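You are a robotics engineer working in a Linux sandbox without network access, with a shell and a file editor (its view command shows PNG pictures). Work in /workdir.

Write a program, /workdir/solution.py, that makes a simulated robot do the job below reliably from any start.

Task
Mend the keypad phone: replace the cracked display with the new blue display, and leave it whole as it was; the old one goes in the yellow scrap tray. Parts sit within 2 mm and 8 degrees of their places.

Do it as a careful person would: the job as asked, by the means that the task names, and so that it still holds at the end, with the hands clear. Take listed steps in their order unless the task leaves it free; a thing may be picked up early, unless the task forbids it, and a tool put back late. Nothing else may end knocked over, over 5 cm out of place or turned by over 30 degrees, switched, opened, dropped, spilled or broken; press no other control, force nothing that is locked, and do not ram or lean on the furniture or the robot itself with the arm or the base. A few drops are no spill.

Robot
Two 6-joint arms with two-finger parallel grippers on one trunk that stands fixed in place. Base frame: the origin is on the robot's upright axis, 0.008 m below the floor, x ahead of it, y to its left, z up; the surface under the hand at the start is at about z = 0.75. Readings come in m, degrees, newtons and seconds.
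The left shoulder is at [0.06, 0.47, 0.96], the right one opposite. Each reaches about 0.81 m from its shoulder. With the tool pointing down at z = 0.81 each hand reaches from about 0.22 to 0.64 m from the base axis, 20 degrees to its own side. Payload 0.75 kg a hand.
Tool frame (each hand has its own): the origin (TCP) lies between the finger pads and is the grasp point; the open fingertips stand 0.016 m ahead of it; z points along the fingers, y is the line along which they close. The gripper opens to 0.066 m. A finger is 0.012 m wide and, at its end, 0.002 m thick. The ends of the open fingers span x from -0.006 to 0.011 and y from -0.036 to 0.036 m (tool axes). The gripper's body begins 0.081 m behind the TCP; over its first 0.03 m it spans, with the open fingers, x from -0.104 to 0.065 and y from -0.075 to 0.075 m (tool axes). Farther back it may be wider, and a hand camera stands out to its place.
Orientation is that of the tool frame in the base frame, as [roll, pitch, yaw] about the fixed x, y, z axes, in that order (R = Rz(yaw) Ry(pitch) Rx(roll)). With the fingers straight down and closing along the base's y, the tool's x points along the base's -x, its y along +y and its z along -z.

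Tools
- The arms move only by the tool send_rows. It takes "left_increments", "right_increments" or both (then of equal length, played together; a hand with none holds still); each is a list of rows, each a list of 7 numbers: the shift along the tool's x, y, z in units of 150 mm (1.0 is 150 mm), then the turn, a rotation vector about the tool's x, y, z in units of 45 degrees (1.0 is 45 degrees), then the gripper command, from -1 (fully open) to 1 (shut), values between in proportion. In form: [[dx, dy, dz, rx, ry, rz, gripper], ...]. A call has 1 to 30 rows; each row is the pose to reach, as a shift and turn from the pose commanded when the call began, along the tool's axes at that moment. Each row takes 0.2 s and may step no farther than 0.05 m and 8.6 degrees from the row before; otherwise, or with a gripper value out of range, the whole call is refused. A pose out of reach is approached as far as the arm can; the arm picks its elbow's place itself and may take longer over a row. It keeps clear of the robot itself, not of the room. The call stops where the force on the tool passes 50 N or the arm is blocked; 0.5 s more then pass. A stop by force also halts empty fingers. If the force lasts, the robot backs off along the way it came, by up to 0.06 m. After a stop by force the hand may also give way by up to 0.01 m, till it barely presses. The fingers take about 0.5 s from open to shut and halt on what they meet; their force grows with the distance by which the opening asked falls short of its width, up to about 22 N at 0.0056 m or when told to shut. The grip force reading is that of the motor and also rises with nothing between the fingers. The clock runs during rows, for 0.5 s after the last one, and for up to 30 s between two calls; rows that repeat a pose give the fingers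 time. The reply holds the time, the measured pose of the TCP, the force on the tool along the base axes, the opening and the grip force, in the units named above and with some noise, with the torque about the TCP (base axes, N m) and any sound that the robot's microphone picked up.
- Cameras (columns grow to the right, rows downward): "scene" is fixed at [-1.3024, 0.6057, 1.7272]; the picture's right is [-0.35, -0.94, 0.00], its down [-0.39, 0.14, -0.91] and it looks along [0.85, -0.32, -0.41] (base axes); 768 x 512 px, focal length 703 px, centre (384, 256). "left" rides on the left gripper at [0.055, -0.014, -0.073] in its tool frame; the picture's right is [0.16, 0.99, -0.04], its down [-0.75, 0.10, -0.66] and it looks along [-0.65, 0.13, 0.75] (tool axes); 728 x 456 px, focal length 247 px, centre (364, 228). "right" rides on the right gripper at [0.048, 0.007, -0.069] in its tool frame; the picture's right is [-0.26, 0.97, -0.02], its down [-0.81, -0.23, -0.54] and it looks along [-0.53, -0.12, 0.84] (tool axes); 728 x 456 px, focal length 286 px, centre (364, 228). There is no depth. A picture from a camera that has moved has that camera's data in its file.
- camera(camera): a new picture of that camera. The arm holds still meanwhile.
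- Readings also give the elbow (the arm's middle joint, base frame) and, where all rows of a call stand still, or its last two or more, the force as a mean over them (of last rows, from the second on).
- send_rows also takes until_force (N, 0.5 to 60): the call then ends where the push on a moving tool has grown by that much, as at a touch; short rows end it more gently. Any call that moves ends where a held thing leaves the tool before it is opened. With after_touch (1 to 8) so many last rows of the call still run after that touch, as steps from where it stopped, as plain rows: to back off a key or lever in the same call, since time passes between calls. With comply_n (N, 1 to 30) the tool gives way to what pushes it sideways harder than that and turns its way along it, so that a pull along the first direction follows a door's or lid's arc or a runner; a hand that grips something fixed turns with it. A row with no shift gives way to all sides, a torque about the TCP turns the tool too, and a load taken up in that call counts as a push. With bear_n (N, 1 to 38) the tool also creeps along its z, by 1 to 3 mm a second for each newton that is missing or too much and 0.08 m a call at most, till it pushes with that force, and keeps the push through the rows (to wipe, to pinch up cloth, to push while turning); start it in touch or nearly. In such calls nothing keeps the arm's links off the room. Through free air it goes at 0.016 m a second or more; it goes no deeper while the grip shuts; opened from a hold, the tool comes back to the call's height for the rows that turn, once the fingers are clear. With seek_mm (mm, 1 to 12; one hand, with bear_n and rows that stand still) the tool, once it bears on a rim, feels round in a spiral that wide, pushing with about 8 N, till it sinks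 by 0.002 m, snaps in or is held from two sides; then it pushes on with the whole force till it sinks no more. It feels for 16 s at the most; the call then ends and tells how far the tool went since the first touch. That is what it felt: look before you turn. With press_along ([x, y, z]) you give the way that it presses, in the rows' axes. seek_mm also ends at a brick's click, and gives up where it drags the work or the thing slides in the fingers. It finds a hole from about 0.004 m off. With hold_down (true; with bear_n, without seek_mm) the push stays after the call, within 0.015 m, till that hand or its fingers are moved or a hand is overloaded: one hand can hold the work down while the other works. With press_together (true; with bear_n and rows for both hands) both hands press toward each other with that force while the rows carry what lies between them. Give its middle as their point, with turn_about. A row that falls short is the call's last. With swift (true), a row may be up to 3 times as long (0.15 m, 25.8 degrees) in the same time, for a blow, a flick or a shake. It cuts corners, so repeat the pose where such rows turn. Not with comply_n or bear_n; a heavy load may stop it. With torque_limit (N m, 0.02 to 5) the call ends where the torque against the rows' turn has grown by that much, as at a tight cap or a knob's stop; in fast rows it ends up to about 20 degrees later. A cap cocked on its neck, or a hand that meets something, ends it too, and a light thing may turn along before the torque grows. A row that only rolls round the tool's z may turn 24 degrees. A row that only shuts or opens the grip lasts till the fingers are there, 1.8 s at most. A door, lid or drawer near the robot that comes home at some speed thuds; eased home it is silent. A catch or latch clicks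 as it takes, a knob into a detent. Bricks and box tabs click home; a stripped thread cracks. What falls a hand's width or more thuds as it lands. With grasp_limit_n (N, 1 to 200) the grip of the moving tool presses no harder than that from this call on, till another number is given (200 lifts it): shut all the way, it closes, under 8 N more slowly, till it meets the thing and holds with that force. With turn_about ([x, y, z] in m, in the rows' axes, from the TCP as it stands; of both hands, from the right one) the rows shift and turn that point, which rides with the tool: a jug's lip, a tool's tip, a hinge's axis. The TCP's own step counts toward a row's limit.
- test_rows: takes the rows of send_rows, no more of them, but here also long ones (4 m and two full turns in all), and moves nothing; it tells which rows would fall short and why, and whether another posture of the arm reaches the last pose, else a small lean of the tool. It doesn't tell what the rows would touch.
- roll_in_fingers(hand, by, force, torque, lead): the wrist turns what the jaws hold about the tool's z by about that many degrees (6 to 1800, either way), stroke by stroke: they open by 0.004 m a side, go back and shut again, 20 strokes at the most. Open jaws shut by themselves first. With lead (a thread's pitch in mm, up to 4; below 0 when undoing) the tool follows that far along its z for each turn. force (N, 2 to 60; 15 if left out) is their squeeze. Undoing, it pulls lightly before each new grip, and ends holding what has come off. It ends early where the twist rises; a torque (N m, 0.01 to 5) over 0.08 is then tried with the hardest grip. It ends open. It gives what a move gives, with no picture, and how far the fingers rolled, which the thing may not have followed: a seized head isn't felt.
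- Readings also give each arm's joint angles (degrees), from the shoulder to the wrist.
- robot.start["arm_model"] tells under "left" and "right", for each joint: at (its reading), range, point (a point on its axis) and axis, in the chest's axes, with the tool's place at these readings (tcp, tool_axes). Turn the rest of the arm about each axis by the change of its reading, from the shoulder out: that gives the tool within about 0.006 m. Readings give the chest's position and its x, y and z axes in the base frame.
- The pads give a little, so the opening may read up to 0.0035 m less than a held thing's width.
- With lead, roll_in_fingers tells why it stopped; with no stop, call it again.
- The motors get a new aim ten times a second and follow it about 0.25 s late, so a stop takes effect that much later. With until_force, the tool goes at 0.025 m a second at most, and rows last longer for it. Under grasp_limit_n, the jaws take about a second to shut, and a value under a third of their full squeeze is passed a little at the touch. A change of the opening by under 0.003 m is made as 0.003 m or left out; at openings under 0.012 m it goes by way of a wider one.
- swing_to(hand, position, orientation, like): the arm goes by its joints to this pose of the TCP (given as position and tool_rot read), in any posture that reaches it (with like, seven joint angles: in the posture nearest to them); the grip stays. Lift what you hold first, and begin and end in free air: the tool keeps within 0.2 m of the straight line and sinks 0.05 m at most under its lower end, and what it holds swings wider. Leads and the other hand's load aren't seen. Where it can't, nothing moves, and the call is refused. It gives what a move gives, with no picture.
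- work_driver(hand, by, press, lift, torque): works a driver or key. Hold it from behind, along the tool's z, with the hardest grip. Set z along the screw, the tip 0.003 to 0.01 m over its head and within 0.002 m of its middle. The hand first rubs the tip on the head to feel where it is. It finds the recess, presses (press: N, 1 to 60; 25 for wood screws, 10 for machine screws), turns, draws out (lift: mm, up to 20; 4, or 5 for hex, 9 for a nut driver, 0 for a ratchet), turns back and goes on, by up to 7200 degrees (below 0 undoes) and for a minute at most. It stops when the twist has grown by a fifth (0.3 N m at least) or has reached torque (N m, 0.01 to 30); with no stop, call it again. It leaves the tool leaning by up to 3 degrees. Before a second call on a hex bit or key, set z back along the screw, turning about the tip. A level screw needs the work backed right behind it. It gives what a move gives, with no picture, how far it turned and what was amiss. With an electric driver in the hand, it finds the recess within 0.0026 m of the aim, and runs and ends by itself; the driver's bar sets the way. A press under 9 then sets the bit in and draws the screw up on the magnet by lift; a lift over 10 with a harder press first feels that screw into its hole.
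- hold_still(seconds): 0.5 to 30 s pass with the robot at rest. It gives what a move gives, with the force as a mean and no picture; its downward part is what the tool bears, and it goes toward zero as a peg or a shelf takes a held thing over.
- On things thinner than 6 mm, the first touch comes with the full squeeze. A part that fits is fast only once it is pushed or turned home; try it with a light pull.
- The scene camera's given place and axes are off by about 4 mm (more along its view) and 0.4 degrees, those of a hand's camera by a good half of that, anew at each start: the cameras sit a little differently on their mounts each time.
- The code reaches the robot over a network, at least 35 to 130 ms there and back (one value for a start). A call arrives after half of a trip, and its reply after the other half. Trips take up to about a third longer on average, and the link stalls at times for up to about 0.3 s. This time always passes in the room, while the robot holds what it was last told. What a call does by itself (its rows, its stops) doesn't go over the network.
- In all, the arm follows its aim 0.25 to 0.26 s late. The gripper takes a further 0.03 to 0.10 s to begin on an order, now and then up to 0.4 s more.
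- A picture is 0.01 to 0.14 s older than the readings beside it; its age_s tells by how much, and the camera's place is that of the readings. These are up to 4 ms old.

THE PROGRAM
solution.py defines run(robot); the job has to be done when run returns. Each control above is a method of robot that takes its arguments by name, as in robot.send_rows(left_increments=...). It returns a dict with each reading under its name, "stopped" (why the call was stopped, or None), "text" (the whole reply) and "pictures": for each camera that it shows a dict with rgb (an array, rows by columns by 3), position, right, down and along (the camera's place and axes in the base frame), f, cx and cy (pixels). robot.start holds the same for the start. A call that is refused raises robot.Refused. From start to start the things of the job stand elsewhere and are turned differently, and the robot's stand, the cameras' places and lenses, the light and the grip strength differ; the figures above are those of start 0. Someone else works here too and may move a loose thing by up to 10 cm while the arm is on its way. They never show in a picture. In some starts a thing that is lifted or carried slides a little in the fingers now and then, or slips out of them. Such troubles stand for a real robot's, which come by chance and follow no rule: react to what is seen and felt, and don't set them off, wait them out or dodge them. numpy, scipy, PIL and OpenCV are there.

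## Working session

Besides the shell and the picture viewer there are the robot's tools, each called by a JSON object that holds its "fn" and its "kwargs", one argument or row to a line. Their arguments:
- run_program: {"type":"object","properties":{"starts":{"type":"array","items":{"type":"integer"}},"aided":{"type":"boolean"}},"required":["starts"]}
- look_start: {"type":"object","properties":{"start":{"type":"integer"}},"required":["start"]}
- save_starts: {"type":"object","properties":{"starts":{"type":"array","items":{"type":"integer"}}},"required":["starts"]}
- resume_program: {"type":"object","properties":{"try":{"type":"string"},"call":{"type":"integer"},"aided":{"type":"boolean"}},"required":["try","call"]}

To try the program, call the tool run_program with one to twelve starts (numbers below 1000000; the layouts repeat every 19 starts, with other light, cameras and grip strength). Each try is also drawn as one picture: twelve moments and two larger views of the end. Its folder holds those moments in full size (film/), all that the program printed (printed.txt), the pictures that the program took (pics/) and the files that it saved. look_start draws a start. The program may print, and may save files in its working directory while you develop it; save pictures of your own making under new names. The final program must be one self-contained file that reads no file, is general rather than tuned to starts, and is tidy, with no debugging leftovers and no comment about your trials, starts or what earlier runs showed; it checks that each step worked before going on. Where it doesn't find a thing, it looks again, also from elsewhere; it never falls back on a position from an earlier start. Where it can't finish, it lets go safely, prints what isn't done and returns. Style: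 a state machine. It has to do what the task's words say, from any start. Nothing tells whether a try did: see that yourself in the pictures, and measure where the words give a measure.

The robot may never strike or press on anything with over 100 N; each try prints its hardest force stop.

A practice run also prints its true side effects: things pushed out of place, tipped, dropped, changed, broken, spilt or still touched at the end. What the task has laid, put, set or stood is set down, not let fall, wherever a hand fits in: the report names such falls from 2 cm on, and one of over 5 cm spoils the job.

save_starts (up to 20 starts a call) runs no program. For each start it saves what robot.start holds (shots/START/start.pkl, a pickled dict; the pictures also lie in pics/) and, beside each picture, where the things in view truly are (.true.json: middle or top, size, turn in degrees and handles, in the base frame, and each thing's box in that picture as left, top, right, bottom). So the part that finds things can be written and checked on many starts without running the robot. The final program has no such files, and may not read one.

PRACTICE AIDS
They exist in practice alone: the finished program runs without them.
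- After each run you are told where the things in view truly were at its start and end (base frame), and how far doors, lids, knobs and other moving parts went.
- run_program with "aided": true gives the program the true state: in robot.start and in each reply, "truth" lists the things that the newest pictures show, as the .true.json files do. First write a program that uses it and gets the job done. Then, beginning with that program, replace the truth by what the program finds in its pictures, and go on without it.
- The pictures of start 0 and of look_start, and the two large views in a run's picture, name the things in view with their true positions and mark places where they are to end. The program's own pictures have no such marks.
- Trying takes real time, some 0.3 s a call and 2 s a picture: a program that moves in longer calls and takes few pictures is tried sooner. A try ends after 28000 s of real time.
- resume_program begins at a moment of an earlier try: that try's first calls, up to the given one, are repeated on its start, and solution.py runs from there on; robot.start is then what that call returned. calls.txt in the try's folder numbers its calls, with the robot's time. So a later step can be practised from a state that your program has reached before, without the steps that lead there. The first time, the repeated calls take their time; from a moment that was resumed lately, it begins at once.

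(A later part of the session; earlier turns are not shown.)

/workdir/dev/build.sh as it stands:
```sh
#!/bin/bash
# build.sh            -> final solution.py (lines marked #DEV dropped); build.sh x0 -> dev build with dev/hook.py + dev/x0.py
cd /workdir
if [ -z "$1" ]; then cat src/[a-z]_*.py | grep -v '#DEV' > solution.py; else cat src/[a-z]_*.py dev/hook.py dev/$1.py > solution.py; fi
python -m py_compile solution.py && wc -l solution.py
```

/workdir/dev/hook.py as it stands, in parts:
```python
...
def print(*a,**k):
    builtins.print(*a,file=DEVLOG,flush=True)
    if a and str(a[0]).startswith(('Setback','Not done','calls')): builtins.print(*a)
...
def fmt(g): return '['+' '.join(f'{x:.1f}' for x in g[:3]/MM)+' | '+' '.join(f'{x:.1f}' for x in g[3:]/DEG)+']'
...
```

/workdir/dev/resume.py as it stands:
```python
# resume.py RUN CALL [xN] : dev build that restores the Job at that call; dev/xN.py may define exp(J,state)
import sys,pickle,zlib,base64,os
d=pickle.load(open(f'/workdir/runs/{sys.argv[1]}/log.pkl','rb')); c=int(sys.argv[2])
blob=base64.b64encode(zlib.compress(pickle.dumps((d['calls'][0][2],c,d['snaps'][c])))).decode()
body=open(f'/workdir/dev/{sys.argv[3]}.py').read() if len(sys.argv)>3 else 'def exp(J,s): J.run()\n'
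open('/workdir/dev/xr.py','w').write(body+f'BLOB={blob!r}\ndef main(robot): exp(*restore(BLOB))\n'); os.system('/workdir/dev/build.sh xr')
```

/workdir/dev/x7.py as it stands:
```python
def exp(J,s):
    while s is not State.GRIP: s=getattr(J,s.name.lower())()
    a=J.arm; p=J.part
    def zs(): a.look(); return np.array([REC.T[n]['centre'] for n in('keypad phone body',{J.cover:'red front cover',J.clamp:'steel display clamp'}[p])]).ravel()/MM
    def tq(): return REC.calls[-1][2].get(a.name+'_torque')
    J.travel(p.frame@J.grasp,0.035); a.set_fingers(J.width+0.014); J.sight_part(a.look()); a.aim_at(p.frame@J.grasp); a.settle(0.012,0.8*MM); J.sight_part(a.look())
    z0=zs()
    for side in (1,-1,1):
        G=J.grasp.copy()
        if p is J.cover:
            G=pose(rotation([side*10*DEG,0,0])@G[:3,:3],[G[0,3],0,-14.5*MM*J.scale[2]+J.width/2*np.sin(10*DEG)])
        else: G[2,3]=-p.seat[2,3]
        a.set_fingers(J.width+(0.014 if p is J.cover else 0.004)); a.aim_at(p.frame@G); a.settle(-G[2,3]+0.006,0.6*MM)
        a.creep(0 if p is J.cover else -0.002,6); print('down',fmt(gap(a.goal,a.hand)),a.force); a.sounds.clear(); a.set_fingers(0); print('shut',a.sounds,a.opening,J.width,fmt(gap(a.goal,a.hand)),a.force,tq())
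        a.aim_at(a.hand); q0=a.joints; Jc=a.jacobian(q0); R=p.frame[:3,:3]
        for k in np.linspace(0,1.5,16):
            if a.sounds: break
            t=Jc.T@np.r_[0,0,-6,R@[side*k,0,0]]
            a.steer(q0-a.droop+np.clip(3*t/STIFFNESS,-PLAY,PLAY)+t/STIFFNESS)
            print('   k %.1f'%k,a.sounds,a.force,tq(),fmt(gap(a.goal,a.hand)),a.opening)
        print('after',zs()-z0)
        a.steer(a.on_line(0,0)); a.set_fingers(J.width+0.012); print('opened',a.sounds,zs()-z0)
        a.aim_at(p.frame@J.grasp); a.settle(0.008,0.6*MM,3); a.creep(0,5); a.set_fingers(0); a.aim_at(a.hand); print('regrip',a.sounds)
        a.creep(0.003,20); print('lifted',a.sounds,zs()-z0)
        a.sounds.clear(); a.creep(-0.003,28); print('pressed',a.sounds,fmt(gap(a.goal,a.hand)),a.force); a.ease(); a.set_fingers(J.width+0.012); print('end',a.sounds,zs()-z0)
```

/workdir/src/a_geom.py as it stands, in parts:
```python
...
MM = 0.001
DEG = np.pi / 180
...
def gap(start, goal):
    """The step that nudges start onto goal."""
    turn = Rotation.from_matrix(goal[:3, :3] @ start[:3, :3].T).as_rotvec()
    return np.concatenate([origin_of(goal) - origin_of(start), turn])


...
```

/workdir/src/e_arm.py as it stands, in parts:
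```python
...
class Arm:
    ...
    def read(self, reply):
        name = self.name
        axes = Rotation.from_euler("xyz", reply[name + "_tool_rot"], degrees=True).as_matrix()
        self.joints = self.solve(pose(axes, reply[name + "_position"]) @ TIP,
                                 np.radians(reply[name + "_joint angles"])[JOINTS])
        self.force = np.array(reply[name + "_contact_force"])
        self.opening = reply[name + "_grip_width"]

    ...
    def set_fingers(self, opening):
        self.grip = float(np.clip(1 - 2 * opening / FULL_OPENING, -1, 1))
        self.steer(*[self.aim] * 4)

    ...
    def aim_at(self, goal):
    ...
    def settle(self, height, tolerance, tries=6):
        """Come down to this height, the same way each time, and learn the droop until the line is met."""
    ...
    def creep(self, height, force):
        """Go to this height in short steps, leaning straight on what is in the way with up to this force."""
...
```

```bash
cd /workdir; d=$(ls -d runs/* | tail -1); echo $d; grep -v '^        \.' $d/dev.txt | cut -c1-130
```

```text
runs/032_start106
    right cost 13.5 yaw 0 lean 8 State.PARK
    #52 take [-0.3 -0.1 0.6 | 0.5 0.1 0.0] view 0.73 match 0.88
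    #59 take [-0.3 -0.0 -0.3 | 0.2 0.2 -0.0] view 0.78 match 0.94
down [-0.2 -0.7 0.3 | -0.0 0.2 0.2] [-0.3 -0.2  2.1]
      #70 heard pop stopped None [[-0.3, -0.2, 2.1]]
shut ['pop'] 0.0485 0.0483544374319405 [0.3 -0.2 0.3 | 0.0 0.1 0.1] [-0.5 -1.7  0.1] [-0.05, -0.03, -0.02]
after [ 0.  0.  0.  1. -1. -1.]
      #73 heard snap stopped None [[2.8, 0.5, 3.8]]
opened ['pop', 'snap'] [ 0.  0.  0.  1. -1. -1.]
regrip ['pop', 'snap']
      #87 heard pop stopped None [[-2.1, -1.4, 3.3]]
lifted ['pop', 'snap', 'pop'] [ 1.  0.  2.  1. -1.  2.]
      #93 heard snap stopped None [[-2.7, -2.1, 5.6]]
pressed ['snap'] [0.3 0.6 -1.8 | 0.5 -0.4 0.1] [ 1.4  2.4 30. ]
end ['snap'] [ 0.  0.  0.  1. -1. -1.]
down [1.0 0.7 -0.6 | 0.1 -0.0 0.0] [2.  1.2 0.4]
shut [] 0.0503 0.0483544374319405 [0.2 -0.7 -2.9 | -0.1 0.2 0.1] [-3.7 -3.1  3.4] [0.16, 0.0, 0.02]
   k 0.0 [] [-1.3 -0.5 10.1] [0.09, 0.09, 0.02] [0.2 0.0 -0.3 | 0.1 -0.1 0.0] 0.0503
   k 0.1 [] [ 2.5  2.8 12.1] [0.02, 0.19, -0.03] [0.4 0.1 -0.3 | 0.1 -0.2 0.1] 0.0503
   k 0.2 [] [ 0.8  1.6 13.8] [0.19, 0.14, -0.08] [0.3 0.1 -0.3 | 0.1 0.0 0.1] 0.0503
   k 0.3 [] [ 4.2  5.3 11.9] [0.15, 0.23, -0.12] [0.4 0.1 -0.4 | -0.0 -0.2 0.1] 0.0503
   k 0.4 [] [ 4.7  4.9 10.9] [0.16, 0.19, -0.11] [0.4 0.1 -0.4 | -0.0 -0.2 0.1] 0.0503
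   k 0.5 [] [-2.  -2.   7.5] [0.53, -0.03, -0.03] [0.2 0.0 -0.4 | -0.1 -0.2 0.2] 0.0503
   k 0.6 [] [-1.2 -1.4  7.9] [0.48, 0.1, -0.07] [0.3 -0.0 -0.3 | -0.2 -0.2 0.2] 0.0503
   k 0.7 [] [4.6 4.6 7.1] [0.31, 0.16, -0.05] [0.4 0.1 -0.4 | -0.2 -0.2 0.3] 0.0503
   k 0.8 [] [4.5 4.5 6.2] [0.3, 0.18, -0.03] [0.4 0.1 -0.4 | -0.2 -0.2 0.4] 0.0503
   k 0.9 [] [1.9 2.  7.5] [0.41, 0.14, -0.03] [0.4 0.1 -0.4 | -0.2 -0.3 0.5] 0.0505
      #126 heard pop stopped None [[1.9, 2.0, 7.5]]
   k 1.0 ['pop'] [-0.8 -0.8  8.3] [0.38, -0.04, -0.05] [0.3 1.3 -0.7 | -0.3 -0.5 0.6] 0.0483
after [ 0.  0.  0.  0.  1. -1.]
      #129 heard snap stopped None [[0.4, 1.7, 0.2]]
opened ['pop', 'snap'] [ 0.  0.  0.  0.  0. -1.]
regrip ['pop', 'snap']
      #141 heard pop stopped None [[2.0, 0.7, -12.5]]
lifted ['pop', 'snap', 'pop'] [1. 0. 2. 1. 1. 2.]
      #143 heard snap stopped None [None]
pressed ['snap'] [0.3 0.2 -2.6 | 0.5 -0.3 0.5] [ 3.6  3.1 21.5]
end ['snap'] [ 0.  0.  0.  0.  0. -1.]
down [-1.4 -1.4 -0.9 | -0.1 0.3 0.0] [-2.2 -1.4  2.2]
      #172 heard pop stopped None [[-2.2, -1.4, 2.2]]
shut ['pop'] 0.0483 0.0483544374319405 [-0.6 -0.4 -0.5 | 0.3 0.2 -0.4] [ 0.7 -0.2  5.7] [-0.23, 0.08, -0.08]
after [ 0.  0.  0.  0. -2.  0.]
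      #175 heard snap stopped None [[1.1, 1.5, 3.0]]
opened ['pop', 'snap'] [ 0.  0.  0.  0. -1. -1.]
regrip ['pop', 'snap']
      #191 heard pop, pop stopped None [[2.6, 2.0, -7.2]]
lifted ['pop', 'snap', 'pop', 'pop'] [1. 0. 0. 2. 0. 3.]
      #193 heard snap stopped None [None]
      #215 heard snap stopped None [[2.0, 2.2, 20.9]]
pressed ['snap', 'snap'] [0.5 0.9 -3.9 | 0.5 -0.4 0.2] [ 2.8  3.5 19.3]
end ['snap', 'snap'] [ 1.  0.  0.  1.  0. -1.]
calls 219 pictures 15 real s 169
```

```bash
cd /workdir; python - <<'EOF'
s=open('dev/x7.py').read()
s=s.replace("side*10*DEG","side*7*DEG").replace("np.sin(10*DEG)","np.sin(7*DEG)").replace("for side in (1,-1,1):","for side in (1,-1,1,-1):")
a=s.index("        print('after'"); b=s.index("        a.sounds.clear(); a.creep(-0.003,28)")
s=s[:a]+"""        a.creep(0.003,20); print('lifted',a.sounds,zs()-z0,fmt(gap(a.goal,a.hand)),[REC.T[n]['tilt'] for n in('red front cover','keypad phone body')])
        if p is J.cover:
            a.set_fingers(J.width+0.012); print('opened',a.sounds,zs()-z0)
            a.aim_at(p.frame@J.grasp); a.settle(0.008,0.6*MM,3); a.creep(0,5); a.set_fingers(0); a.aim_at(a.hand); print('regrip',a.sounds)
"""+s[b:]
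s=s.replace("            print('   k %.1f'%k","            if a.sounds or k==1.5: print('   k %.1f'%k")
open('dev/x7.py','w').write(s)
EOF
python dev/resume.py 030_start106 49 x7
```

```text
1446 solution.py
```

{"fn": "resume_program", "kwargs": {
  "try": "030_start106",
  "call": 49,
  "aided": true
}}

```text
start 106: the program ran to its end; ended at 331 s after 218 calls; force stops 0; side effects: the hand isn't clear of kp clamp; picture: runs/033_start106/film.png
truly, at the start (base frame, m): new blue display middle [0.435, -0.274, 0.695], turned -69.0 degrees; white keypad middle [0.477, -0.105, 0.701], turned -89.0 degrees; keypad phone body middle [0.506, -0.104, 0.694], turned -89.0 degrees; steel display clamp middle [0.53, -0.104, 0.7], turned -89.0 degrees; red front cover middle [0.506, -0.104, 0.702], turned -89.0 degrees; cracked display middle [0.528, -0.104, 0.699], turned -89.0 degrees; scrap top [0.523, 0.074, 0.684], turned -92.0 degrees; yellow scrap tray middle [0.523, 0.074, 0.691], turned -92.0 degrees; yellow screen adapter middle [0.446, 0.26, 0.697], turned -104.0 degrees; brass thumb nut middle [0.378, 0.277, 0.695], turned -104.0 degrees; blue processor board middle [0.518, 0.242, 0.696], turned -104.0 degrees; fixture parts board middle [0.455, 0.296, 0.687], turned -104.0 degrees; red power adapter middle [0.464, 0.33, 0.697], turned -104.0 degrees; spare part board middle [0.44, -0.274, 0.687], turned -58.0 degrees; brass thumb nut middle [0.396, 0.347, 0.695], turned -104.0 degrees; green radio board middle [0.536, 0.312, 0.696], turned -104.0 degrees
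truly, at the end (base frame, m): new blue display middle [0.435, -0.274, 0.695], turned -69.0 degrees; gold mesh receiver middle [0.556, -0.104, 0.701], turned -90.0 degrees; white keypad middle [0.478, -0.105, 0.701], turned -90.0 degrees; keypad phone body middle [0.506, -0.104, 0.694], turned -90.0 degrees; steel display clamp middle [0.53, -0.104, 0.7], turned -90.0 degrees; red front cover middle [0.509, -0.101, 0.704], turned -89.0 degrees; cracked display middle [0.528, -0.104, 0.699], turned -89.0 degrees; scrap top [0.523, 0.074, 0.684], turned -92.0 degrees; yellow scrap tray middle [0.523, 0.074, 0.691], turned -92.0 degrees; spare part board middle [0.44, -0.274, 0.687], turned -58.0 degrees; leaflet middle [0.73, -0.043, 0.809], turned -77.0 degrees; brass thumb nut middle [0.396, 0.347, 0.695], turned -104.0 degrees; brass thumb nut middle [0.378, 0.277, 0.695], turned -104.0 degrees; red power adapter middle [0.464, 0.33, 0.697], turned -104.0 degrees; yellow screen adapter middle [0.446, 0.26, 0.697], turned -104.0 degrees; fixture parts board middle [0.455, 0.296, 0.687], turned -104.0 degrees
calls 268 pictures 15 real s 184
```

```bash
cd /workdir; d=$(ls -d runs/* | tail -1); echo $d; grep -v '^        \.\|heard' $d/dev.txt | cut -c1-130; python dev/resume.py 030_start101 135 x7
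```

```text
runs/033_start106
    right cost 13.5 yaw 0 lean 8 State.PARK
    #52 take [-0.3 -0.1 0.5 | 0.5 0.0 0.0] view 0.73 match 0.88
    #58 take [-0.3 0.4 -0.2 | 0.2 0.2 0.0] view 0.78 match 0.93
down [-2.3 -1.4 -0.9 | -0.3 0.5 -0.1] [-4.4 -1.7  0.9]
shut ['pop'] 0.0483 0.0483544374319405 [-2.4 -0.9 -2.4 | -0.2 0.3 -0.2] [-1.7 -1.3  6. ] [-0.19, 0.15, -0.11]
lifted ['pop', 'pop'] [ 1.  0.  2.  1. -1.  3.] [0.5 0.3 4.3 | -0.5 -0.0 -0.4] [1, 2]
opened ['pop', 'pop'] [ 0. -1.  1.  0.  0.  2.]
regrip ['pop', 'pop']
pressed ['snap', 'snap'] [0.5 1.1 -3.2 | 0.4 -0.2 0.1] [ 1.2  2.2 21. ]
end ['snap', 'snap'] [0. 0. 0. 0. 0. 0.]
down [0.7 0.1 -1.4 | 0.3 -0.0 0.2] [1.9 1.9 1.1]
shut [] 0.049 0.0483544374319405 [1.1 -0.7 -1.4 | 0.1 -0.0 0.1] [1.6 1.8 5.5] [0.08, 0.18, 0.1]
   k 0.3 ['pop'] [-4.2 -2.1  7.5] [0.29, -0.11, -0.03] [-0.1 0.5 -0.2 | -0.1 0.1 0.2] 0.0483
lifted ['pop'] [0. 0. 0. 0. 1. 2.] [-0.2 0.5 2.5 | -0.3 0.3 0.3] [1, 0]
opened ['pop'] [ 0.  0.  0.  1. -1.  1.]
regrip ['pop']
pressed ['snap'] [0.3 -0.1 -3.2 | 0.2 -0.2 0.2] [ 1.8  0.8 19.7]
end ['snap'] [0. 0. 0. 0. 0. 0.]
down [-1.4 -1.1 -1.4 | 0.1 0.0 -0.2] [0.9 1.3 0.1]
shut [] 0.049 0.0483544374319405 [-1.3 -0.0 -1.5 | 0.3 -0.1 -0.3] [0.2 0.6 1.4] [-0.06, -0.06, -0.03]
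   k 0.2 ['pop'] [ 1.5  0.4 14. ] [-0.32, 0.18, 0.01] [0.3 -0.5 -0.4 | 0.1 0.1 -0.5] 0.0485
lifted ['pop'] [ 0.  0.  0.  0. -1.  2.] [-0.3 -0.7 2.4 | -0.2 0.2 -0.5] [1, 0]
opened ['pop'] [0. 0. 0. 1. 0. 1.]
regrip ['pop']
pressed ['snap'] [0.5 0.3 -2.4 | 0.6 -0.5 0.3] [ 4.5  5.  19. ]
end ['snap'] [0. 0. 0. 0. 0. 0.]
down [-0.8 -0.9 -2.0 | -0.1 0.1 0.0] [1.9 0.8 0.2]
shut [] 0.049 0.0483544374319405 [-0.5 -0.8 -2.4 | -0.0 -0.0 -0.1] [-1.6  0.2  5.4] [-0.02, -0.01, -0.05]
   k 0.3 ['pop'] [-2.6 -2.5  7.2] [0.51, -0.13, -0.05] [-0.2 0.4 -0.4 | -0.0 -0.1 0.0] 0.0485
lifted ['pop'] [0. 0. 0. 3. 2. 6.] [1.9 1.3 5.5 | -0.0 -0.2 -0.0] [1, 0]
opened ['pop'] [0. 0. 0. 3. 4. 2.]
regrip ['pop']
pressed [] [0.6 0.5 -2.5 | 0.4 -0.3 0.3] [-3.3 -1.  15.6]
end [] [0. 0. 0. 3. 3. 2.]
calls 268 pictures 15 real s 184
1446 solution.py
```

{"fn": "resume_program", "kwargs": {
  "try": "030_start101",
  "call": 135,
  "aided": true
}}

```text
start 101: the program ran to its end; ended at 365 s after 204 calls; force stops 0; side effects: the hand isn't clear of kp clamp; picture: runs/034_start101/film.png
truly, at the start (base frame, m): new blue display middle [0.333, -0.042, 0.676], turned -117.0 degrees; white keypad middle [0.335, 0.093, 0.682], turned -88.0 degrees; keypad phone body middle [0.362, 0.094, 0.674], turned -88.0 degrees; steel display clamp middle [0.385, 0.095, 0.681], turned -88.0 degrees; red front cover middle [0.362, 0.094, 0.683], turned -88.0 degrees; cracked display middle [0.383, 0.095, 0.68], turned -88.0 degrees; scrap top [0.366, 0.276, 0.665], turned -85.0 degrees; spare part board middle [0.339, -0.043, 0.667], turned -102.0 degrees; leaflet middle [0.544, -0.026, 0.786], turned -88.0 degrees; blue processor board middle [0.385, 0.481, 0.675], turned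 -88.0 degrees; yellow scrap tray middle [0.366, 0.276, 0.672], turned -85.0 degrees; yellow screen adapter middle [0.314, 0.479, 0.676], turned -88.0 degrees; green radio board middle [0.383, 0.552, 0.675], turned -88.0 degrees; fixture parts board middle [0.312, 0.515, 0.667], turned -88.0 degrees; red power adapter middle [0.311, 0.55, 0.676], turned -88.0 degrees
truly, at the end (base frame, m): new blue display middle [0.333, -0.042, 0.676], turned -117.0 degrees; gold mesh receiver middle [0.409, 0.096, 0.682], turned -88.0 degrees; keypad phone body middle [0.362, 0.094, 0.674], turned -88.0 degrees; steel display clamp middle [0.385, 0.095, 0.681], turned -88.0 degrees; red front cover middle [0.259, 0.189, 0.665], turned -90.0 degrees; cracked display middle [0.383, 0.095, 0.68], turned -88.0 degrees; scrap top [0.366, 0.276, 0.665], turned -85.0 degrees; spare part board middle [0.339, -0.043, 0.667], turned -102.0 degrees; yellow scrap tray middle [0.366, 0.276, 0.672], turned -85.0 degrees; leaflet middle [0.544, -0.026, 0.786], turned -88.0 degrees; blue processor board middle [0.385, 0.481, 0.675], turned -88.0 degrees; yellow screen adapter middle [0.314, 0.479, 0.676], turned -88.0 degrees; fixture parts board middle [0.312, 0.515, 0.667], turned -88.0 degrees
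calls 340 pictures 11 real s 169
```

```bash
cd /workdir; d=$(ls -d runs/* | tail -1); echo $d; grep -v '^        \.\|heard' $d/dev.txt | cut -c1-130
```

```text
runs/034_start101
    left cost 12.2 yaw 0 lean 0 State.PARK
    #139 take [0.7 0.4 0.6 | -0.3 -0.0 -0.1] view 1.00 match 0.95
    #145 take [0.1 0.1 0.1 | -0.2 -0.1 -0.0] view 1.00 match 0.94
down [-0.5 1.0 0.5 | 0.2 0.1 -0.1] [-2.4  1.7  6.8]
shut [] 0.0384 0.038885649653052544 [-0.8 0.1 0.6 | 0.1 0.0 0.0] [-2.5  1.9  8.2] [0.08, 0.06, 0.04]
   k 1.5 [] [ 2.2 -3.5 10.5] [-0.48, 0.11, 0.0] [-0.1 0.2 0.1 | 0.3 -0.3 0.0] 0.0384
lifted ['pop'] [0. 0. 0. 0. 0. 3.] [-0.2 -0.2 2.5 | 0.5 -0.1 -0.0] [0, 0]
pressed ['snap'] [0.7 0.4 -0.1 | -0.1 -0.2 0.1] [ 2.1 -2.4 31.9]
end ['snap'] [0. 0. 0. 0. 0. 0.]
down [1.2 0.2 0.5 | -0.0 -0.2 0.1] [ 0.4 -0.3 11. ]
shut [] 0.0384 0.038885649653052544 [1.2 0.0 0.6 | -0.0 -0.2 0.2] [ 0.5 -0.6 11.7] [0.47, 0.15, 0.02]
   k 1.5 [] [-2.6  4.5 12.6] [0.2, -0.08, -0.11] [-0.0 -0.0 0.0 | -0.1 0.1 0.1] 0.0384
lifted ['pop'] [0. 0. 4. 0. 0. 3.] [-0.0 -0.2 2.9 | 0.3 -0.1 0.1] [0, 0]
pressed ['snap'] [0.4 0.4 -0.1 | -0.2 -0.2 0.1] [-0.6 -0.8 28.4]
end ['snap'] [0. 0. 0. 0. 0. 0.]
down [-0.3 1.2 0.4 | 0.4 0.2 -0.2] [-2.3  2.6  8.5]
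shut [] 0.0384 0.038885649653052544 [-0.3 0.2 0.5 | 0.1 0.0 -0.2] [-1.4  0.7 12.8] [0.23, 0.27, -0.05]
   k 1.5 [] [ 2.1 -3.6 14. ] [-0.17, 0.06, 0.02] [-0.0 0.1 -0.0 | 0.1 -0.3 -0.1] 0.0384
lifted ['pop'] [0. 0. 0. 0. 0. 3.] [0.2 -0.7 2.8 | 0.2 -0.2 -0.1] [0, 0]
pressed ['snap'] [0.5 0.3 -0.2 | -0.2 -0.2 0.0] [ 0.8 -2.3 28.3]
end ['snap'] [0. 0. 0. 0. 0. 0.]
down [-0.4 -0.5 0.4 | -0.1 0.2 -0.4] [-1.6  1.3 13.3]
shut [] 0.0384 0.038885649653052544 [-0.4 -0.1 0.5 | -0.1 0.1 -0.2] [-1.7  0.3 15.7] [0.5, 0.2, 0.01]
   k 1.5 [] [-1.   2.5 12.9] [0.47, -0.1, 0.01] [-0.0 0.0 0.0 | -0.3 0.2 0.1] 0.0384
lifted ['pop'] [0. 0. 0. 0. 0. 3.] [0.1 -0.1 3.0 | -0.0 -0.1 -0.0] [0, 0]
pressed ['snap'] [0.4 0.3 0.0 | -0.4 -0.0 0.0] [-1.  -0.5 29.7]
end ['snap'] [0. 0. 0. 0. 0. 0.]
calls 340 pictures 11 real s 169
```

```bash
cd /workdir && wc -l src/*.py && ls dev
```

```text
   97 src/a_geom.py
   75 src/b_shapes.py
   64 src/c_things.py
  175 src/d_view.py
  316 src/e_arm.py
   72 src/f_table.py
  544 src/g_job.py
 1343 total
base0.py
build.sh
cal0.py
crop.py
ctl0.py
ed.py
env.py
fv.py
hack0.py
hook.py
kin0.py
lib.py
mont.py
refine.py
resume.py
show.sh
t1.py
t10.py
t11.py
t12.py
t13.py
t14.py
t15.py
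t16.py
t17.py
t18.py
t19.py
t2.py
t20.py
t21.py
t22.py
t23.py
t24.py
t25.py
t26.py
t27.py
t28.py
t29.py
t3.py
t30.py
t31.py
t32.py
t33.py
t34.py
t34b.py
t35.py
t4.py
t5.py
t6.py
t7.py
t8.py
t9.py
x0.py
x1.py
x2.py
x3.py
x4.py
x5.py
x6.py
x7.py
xr.py
```

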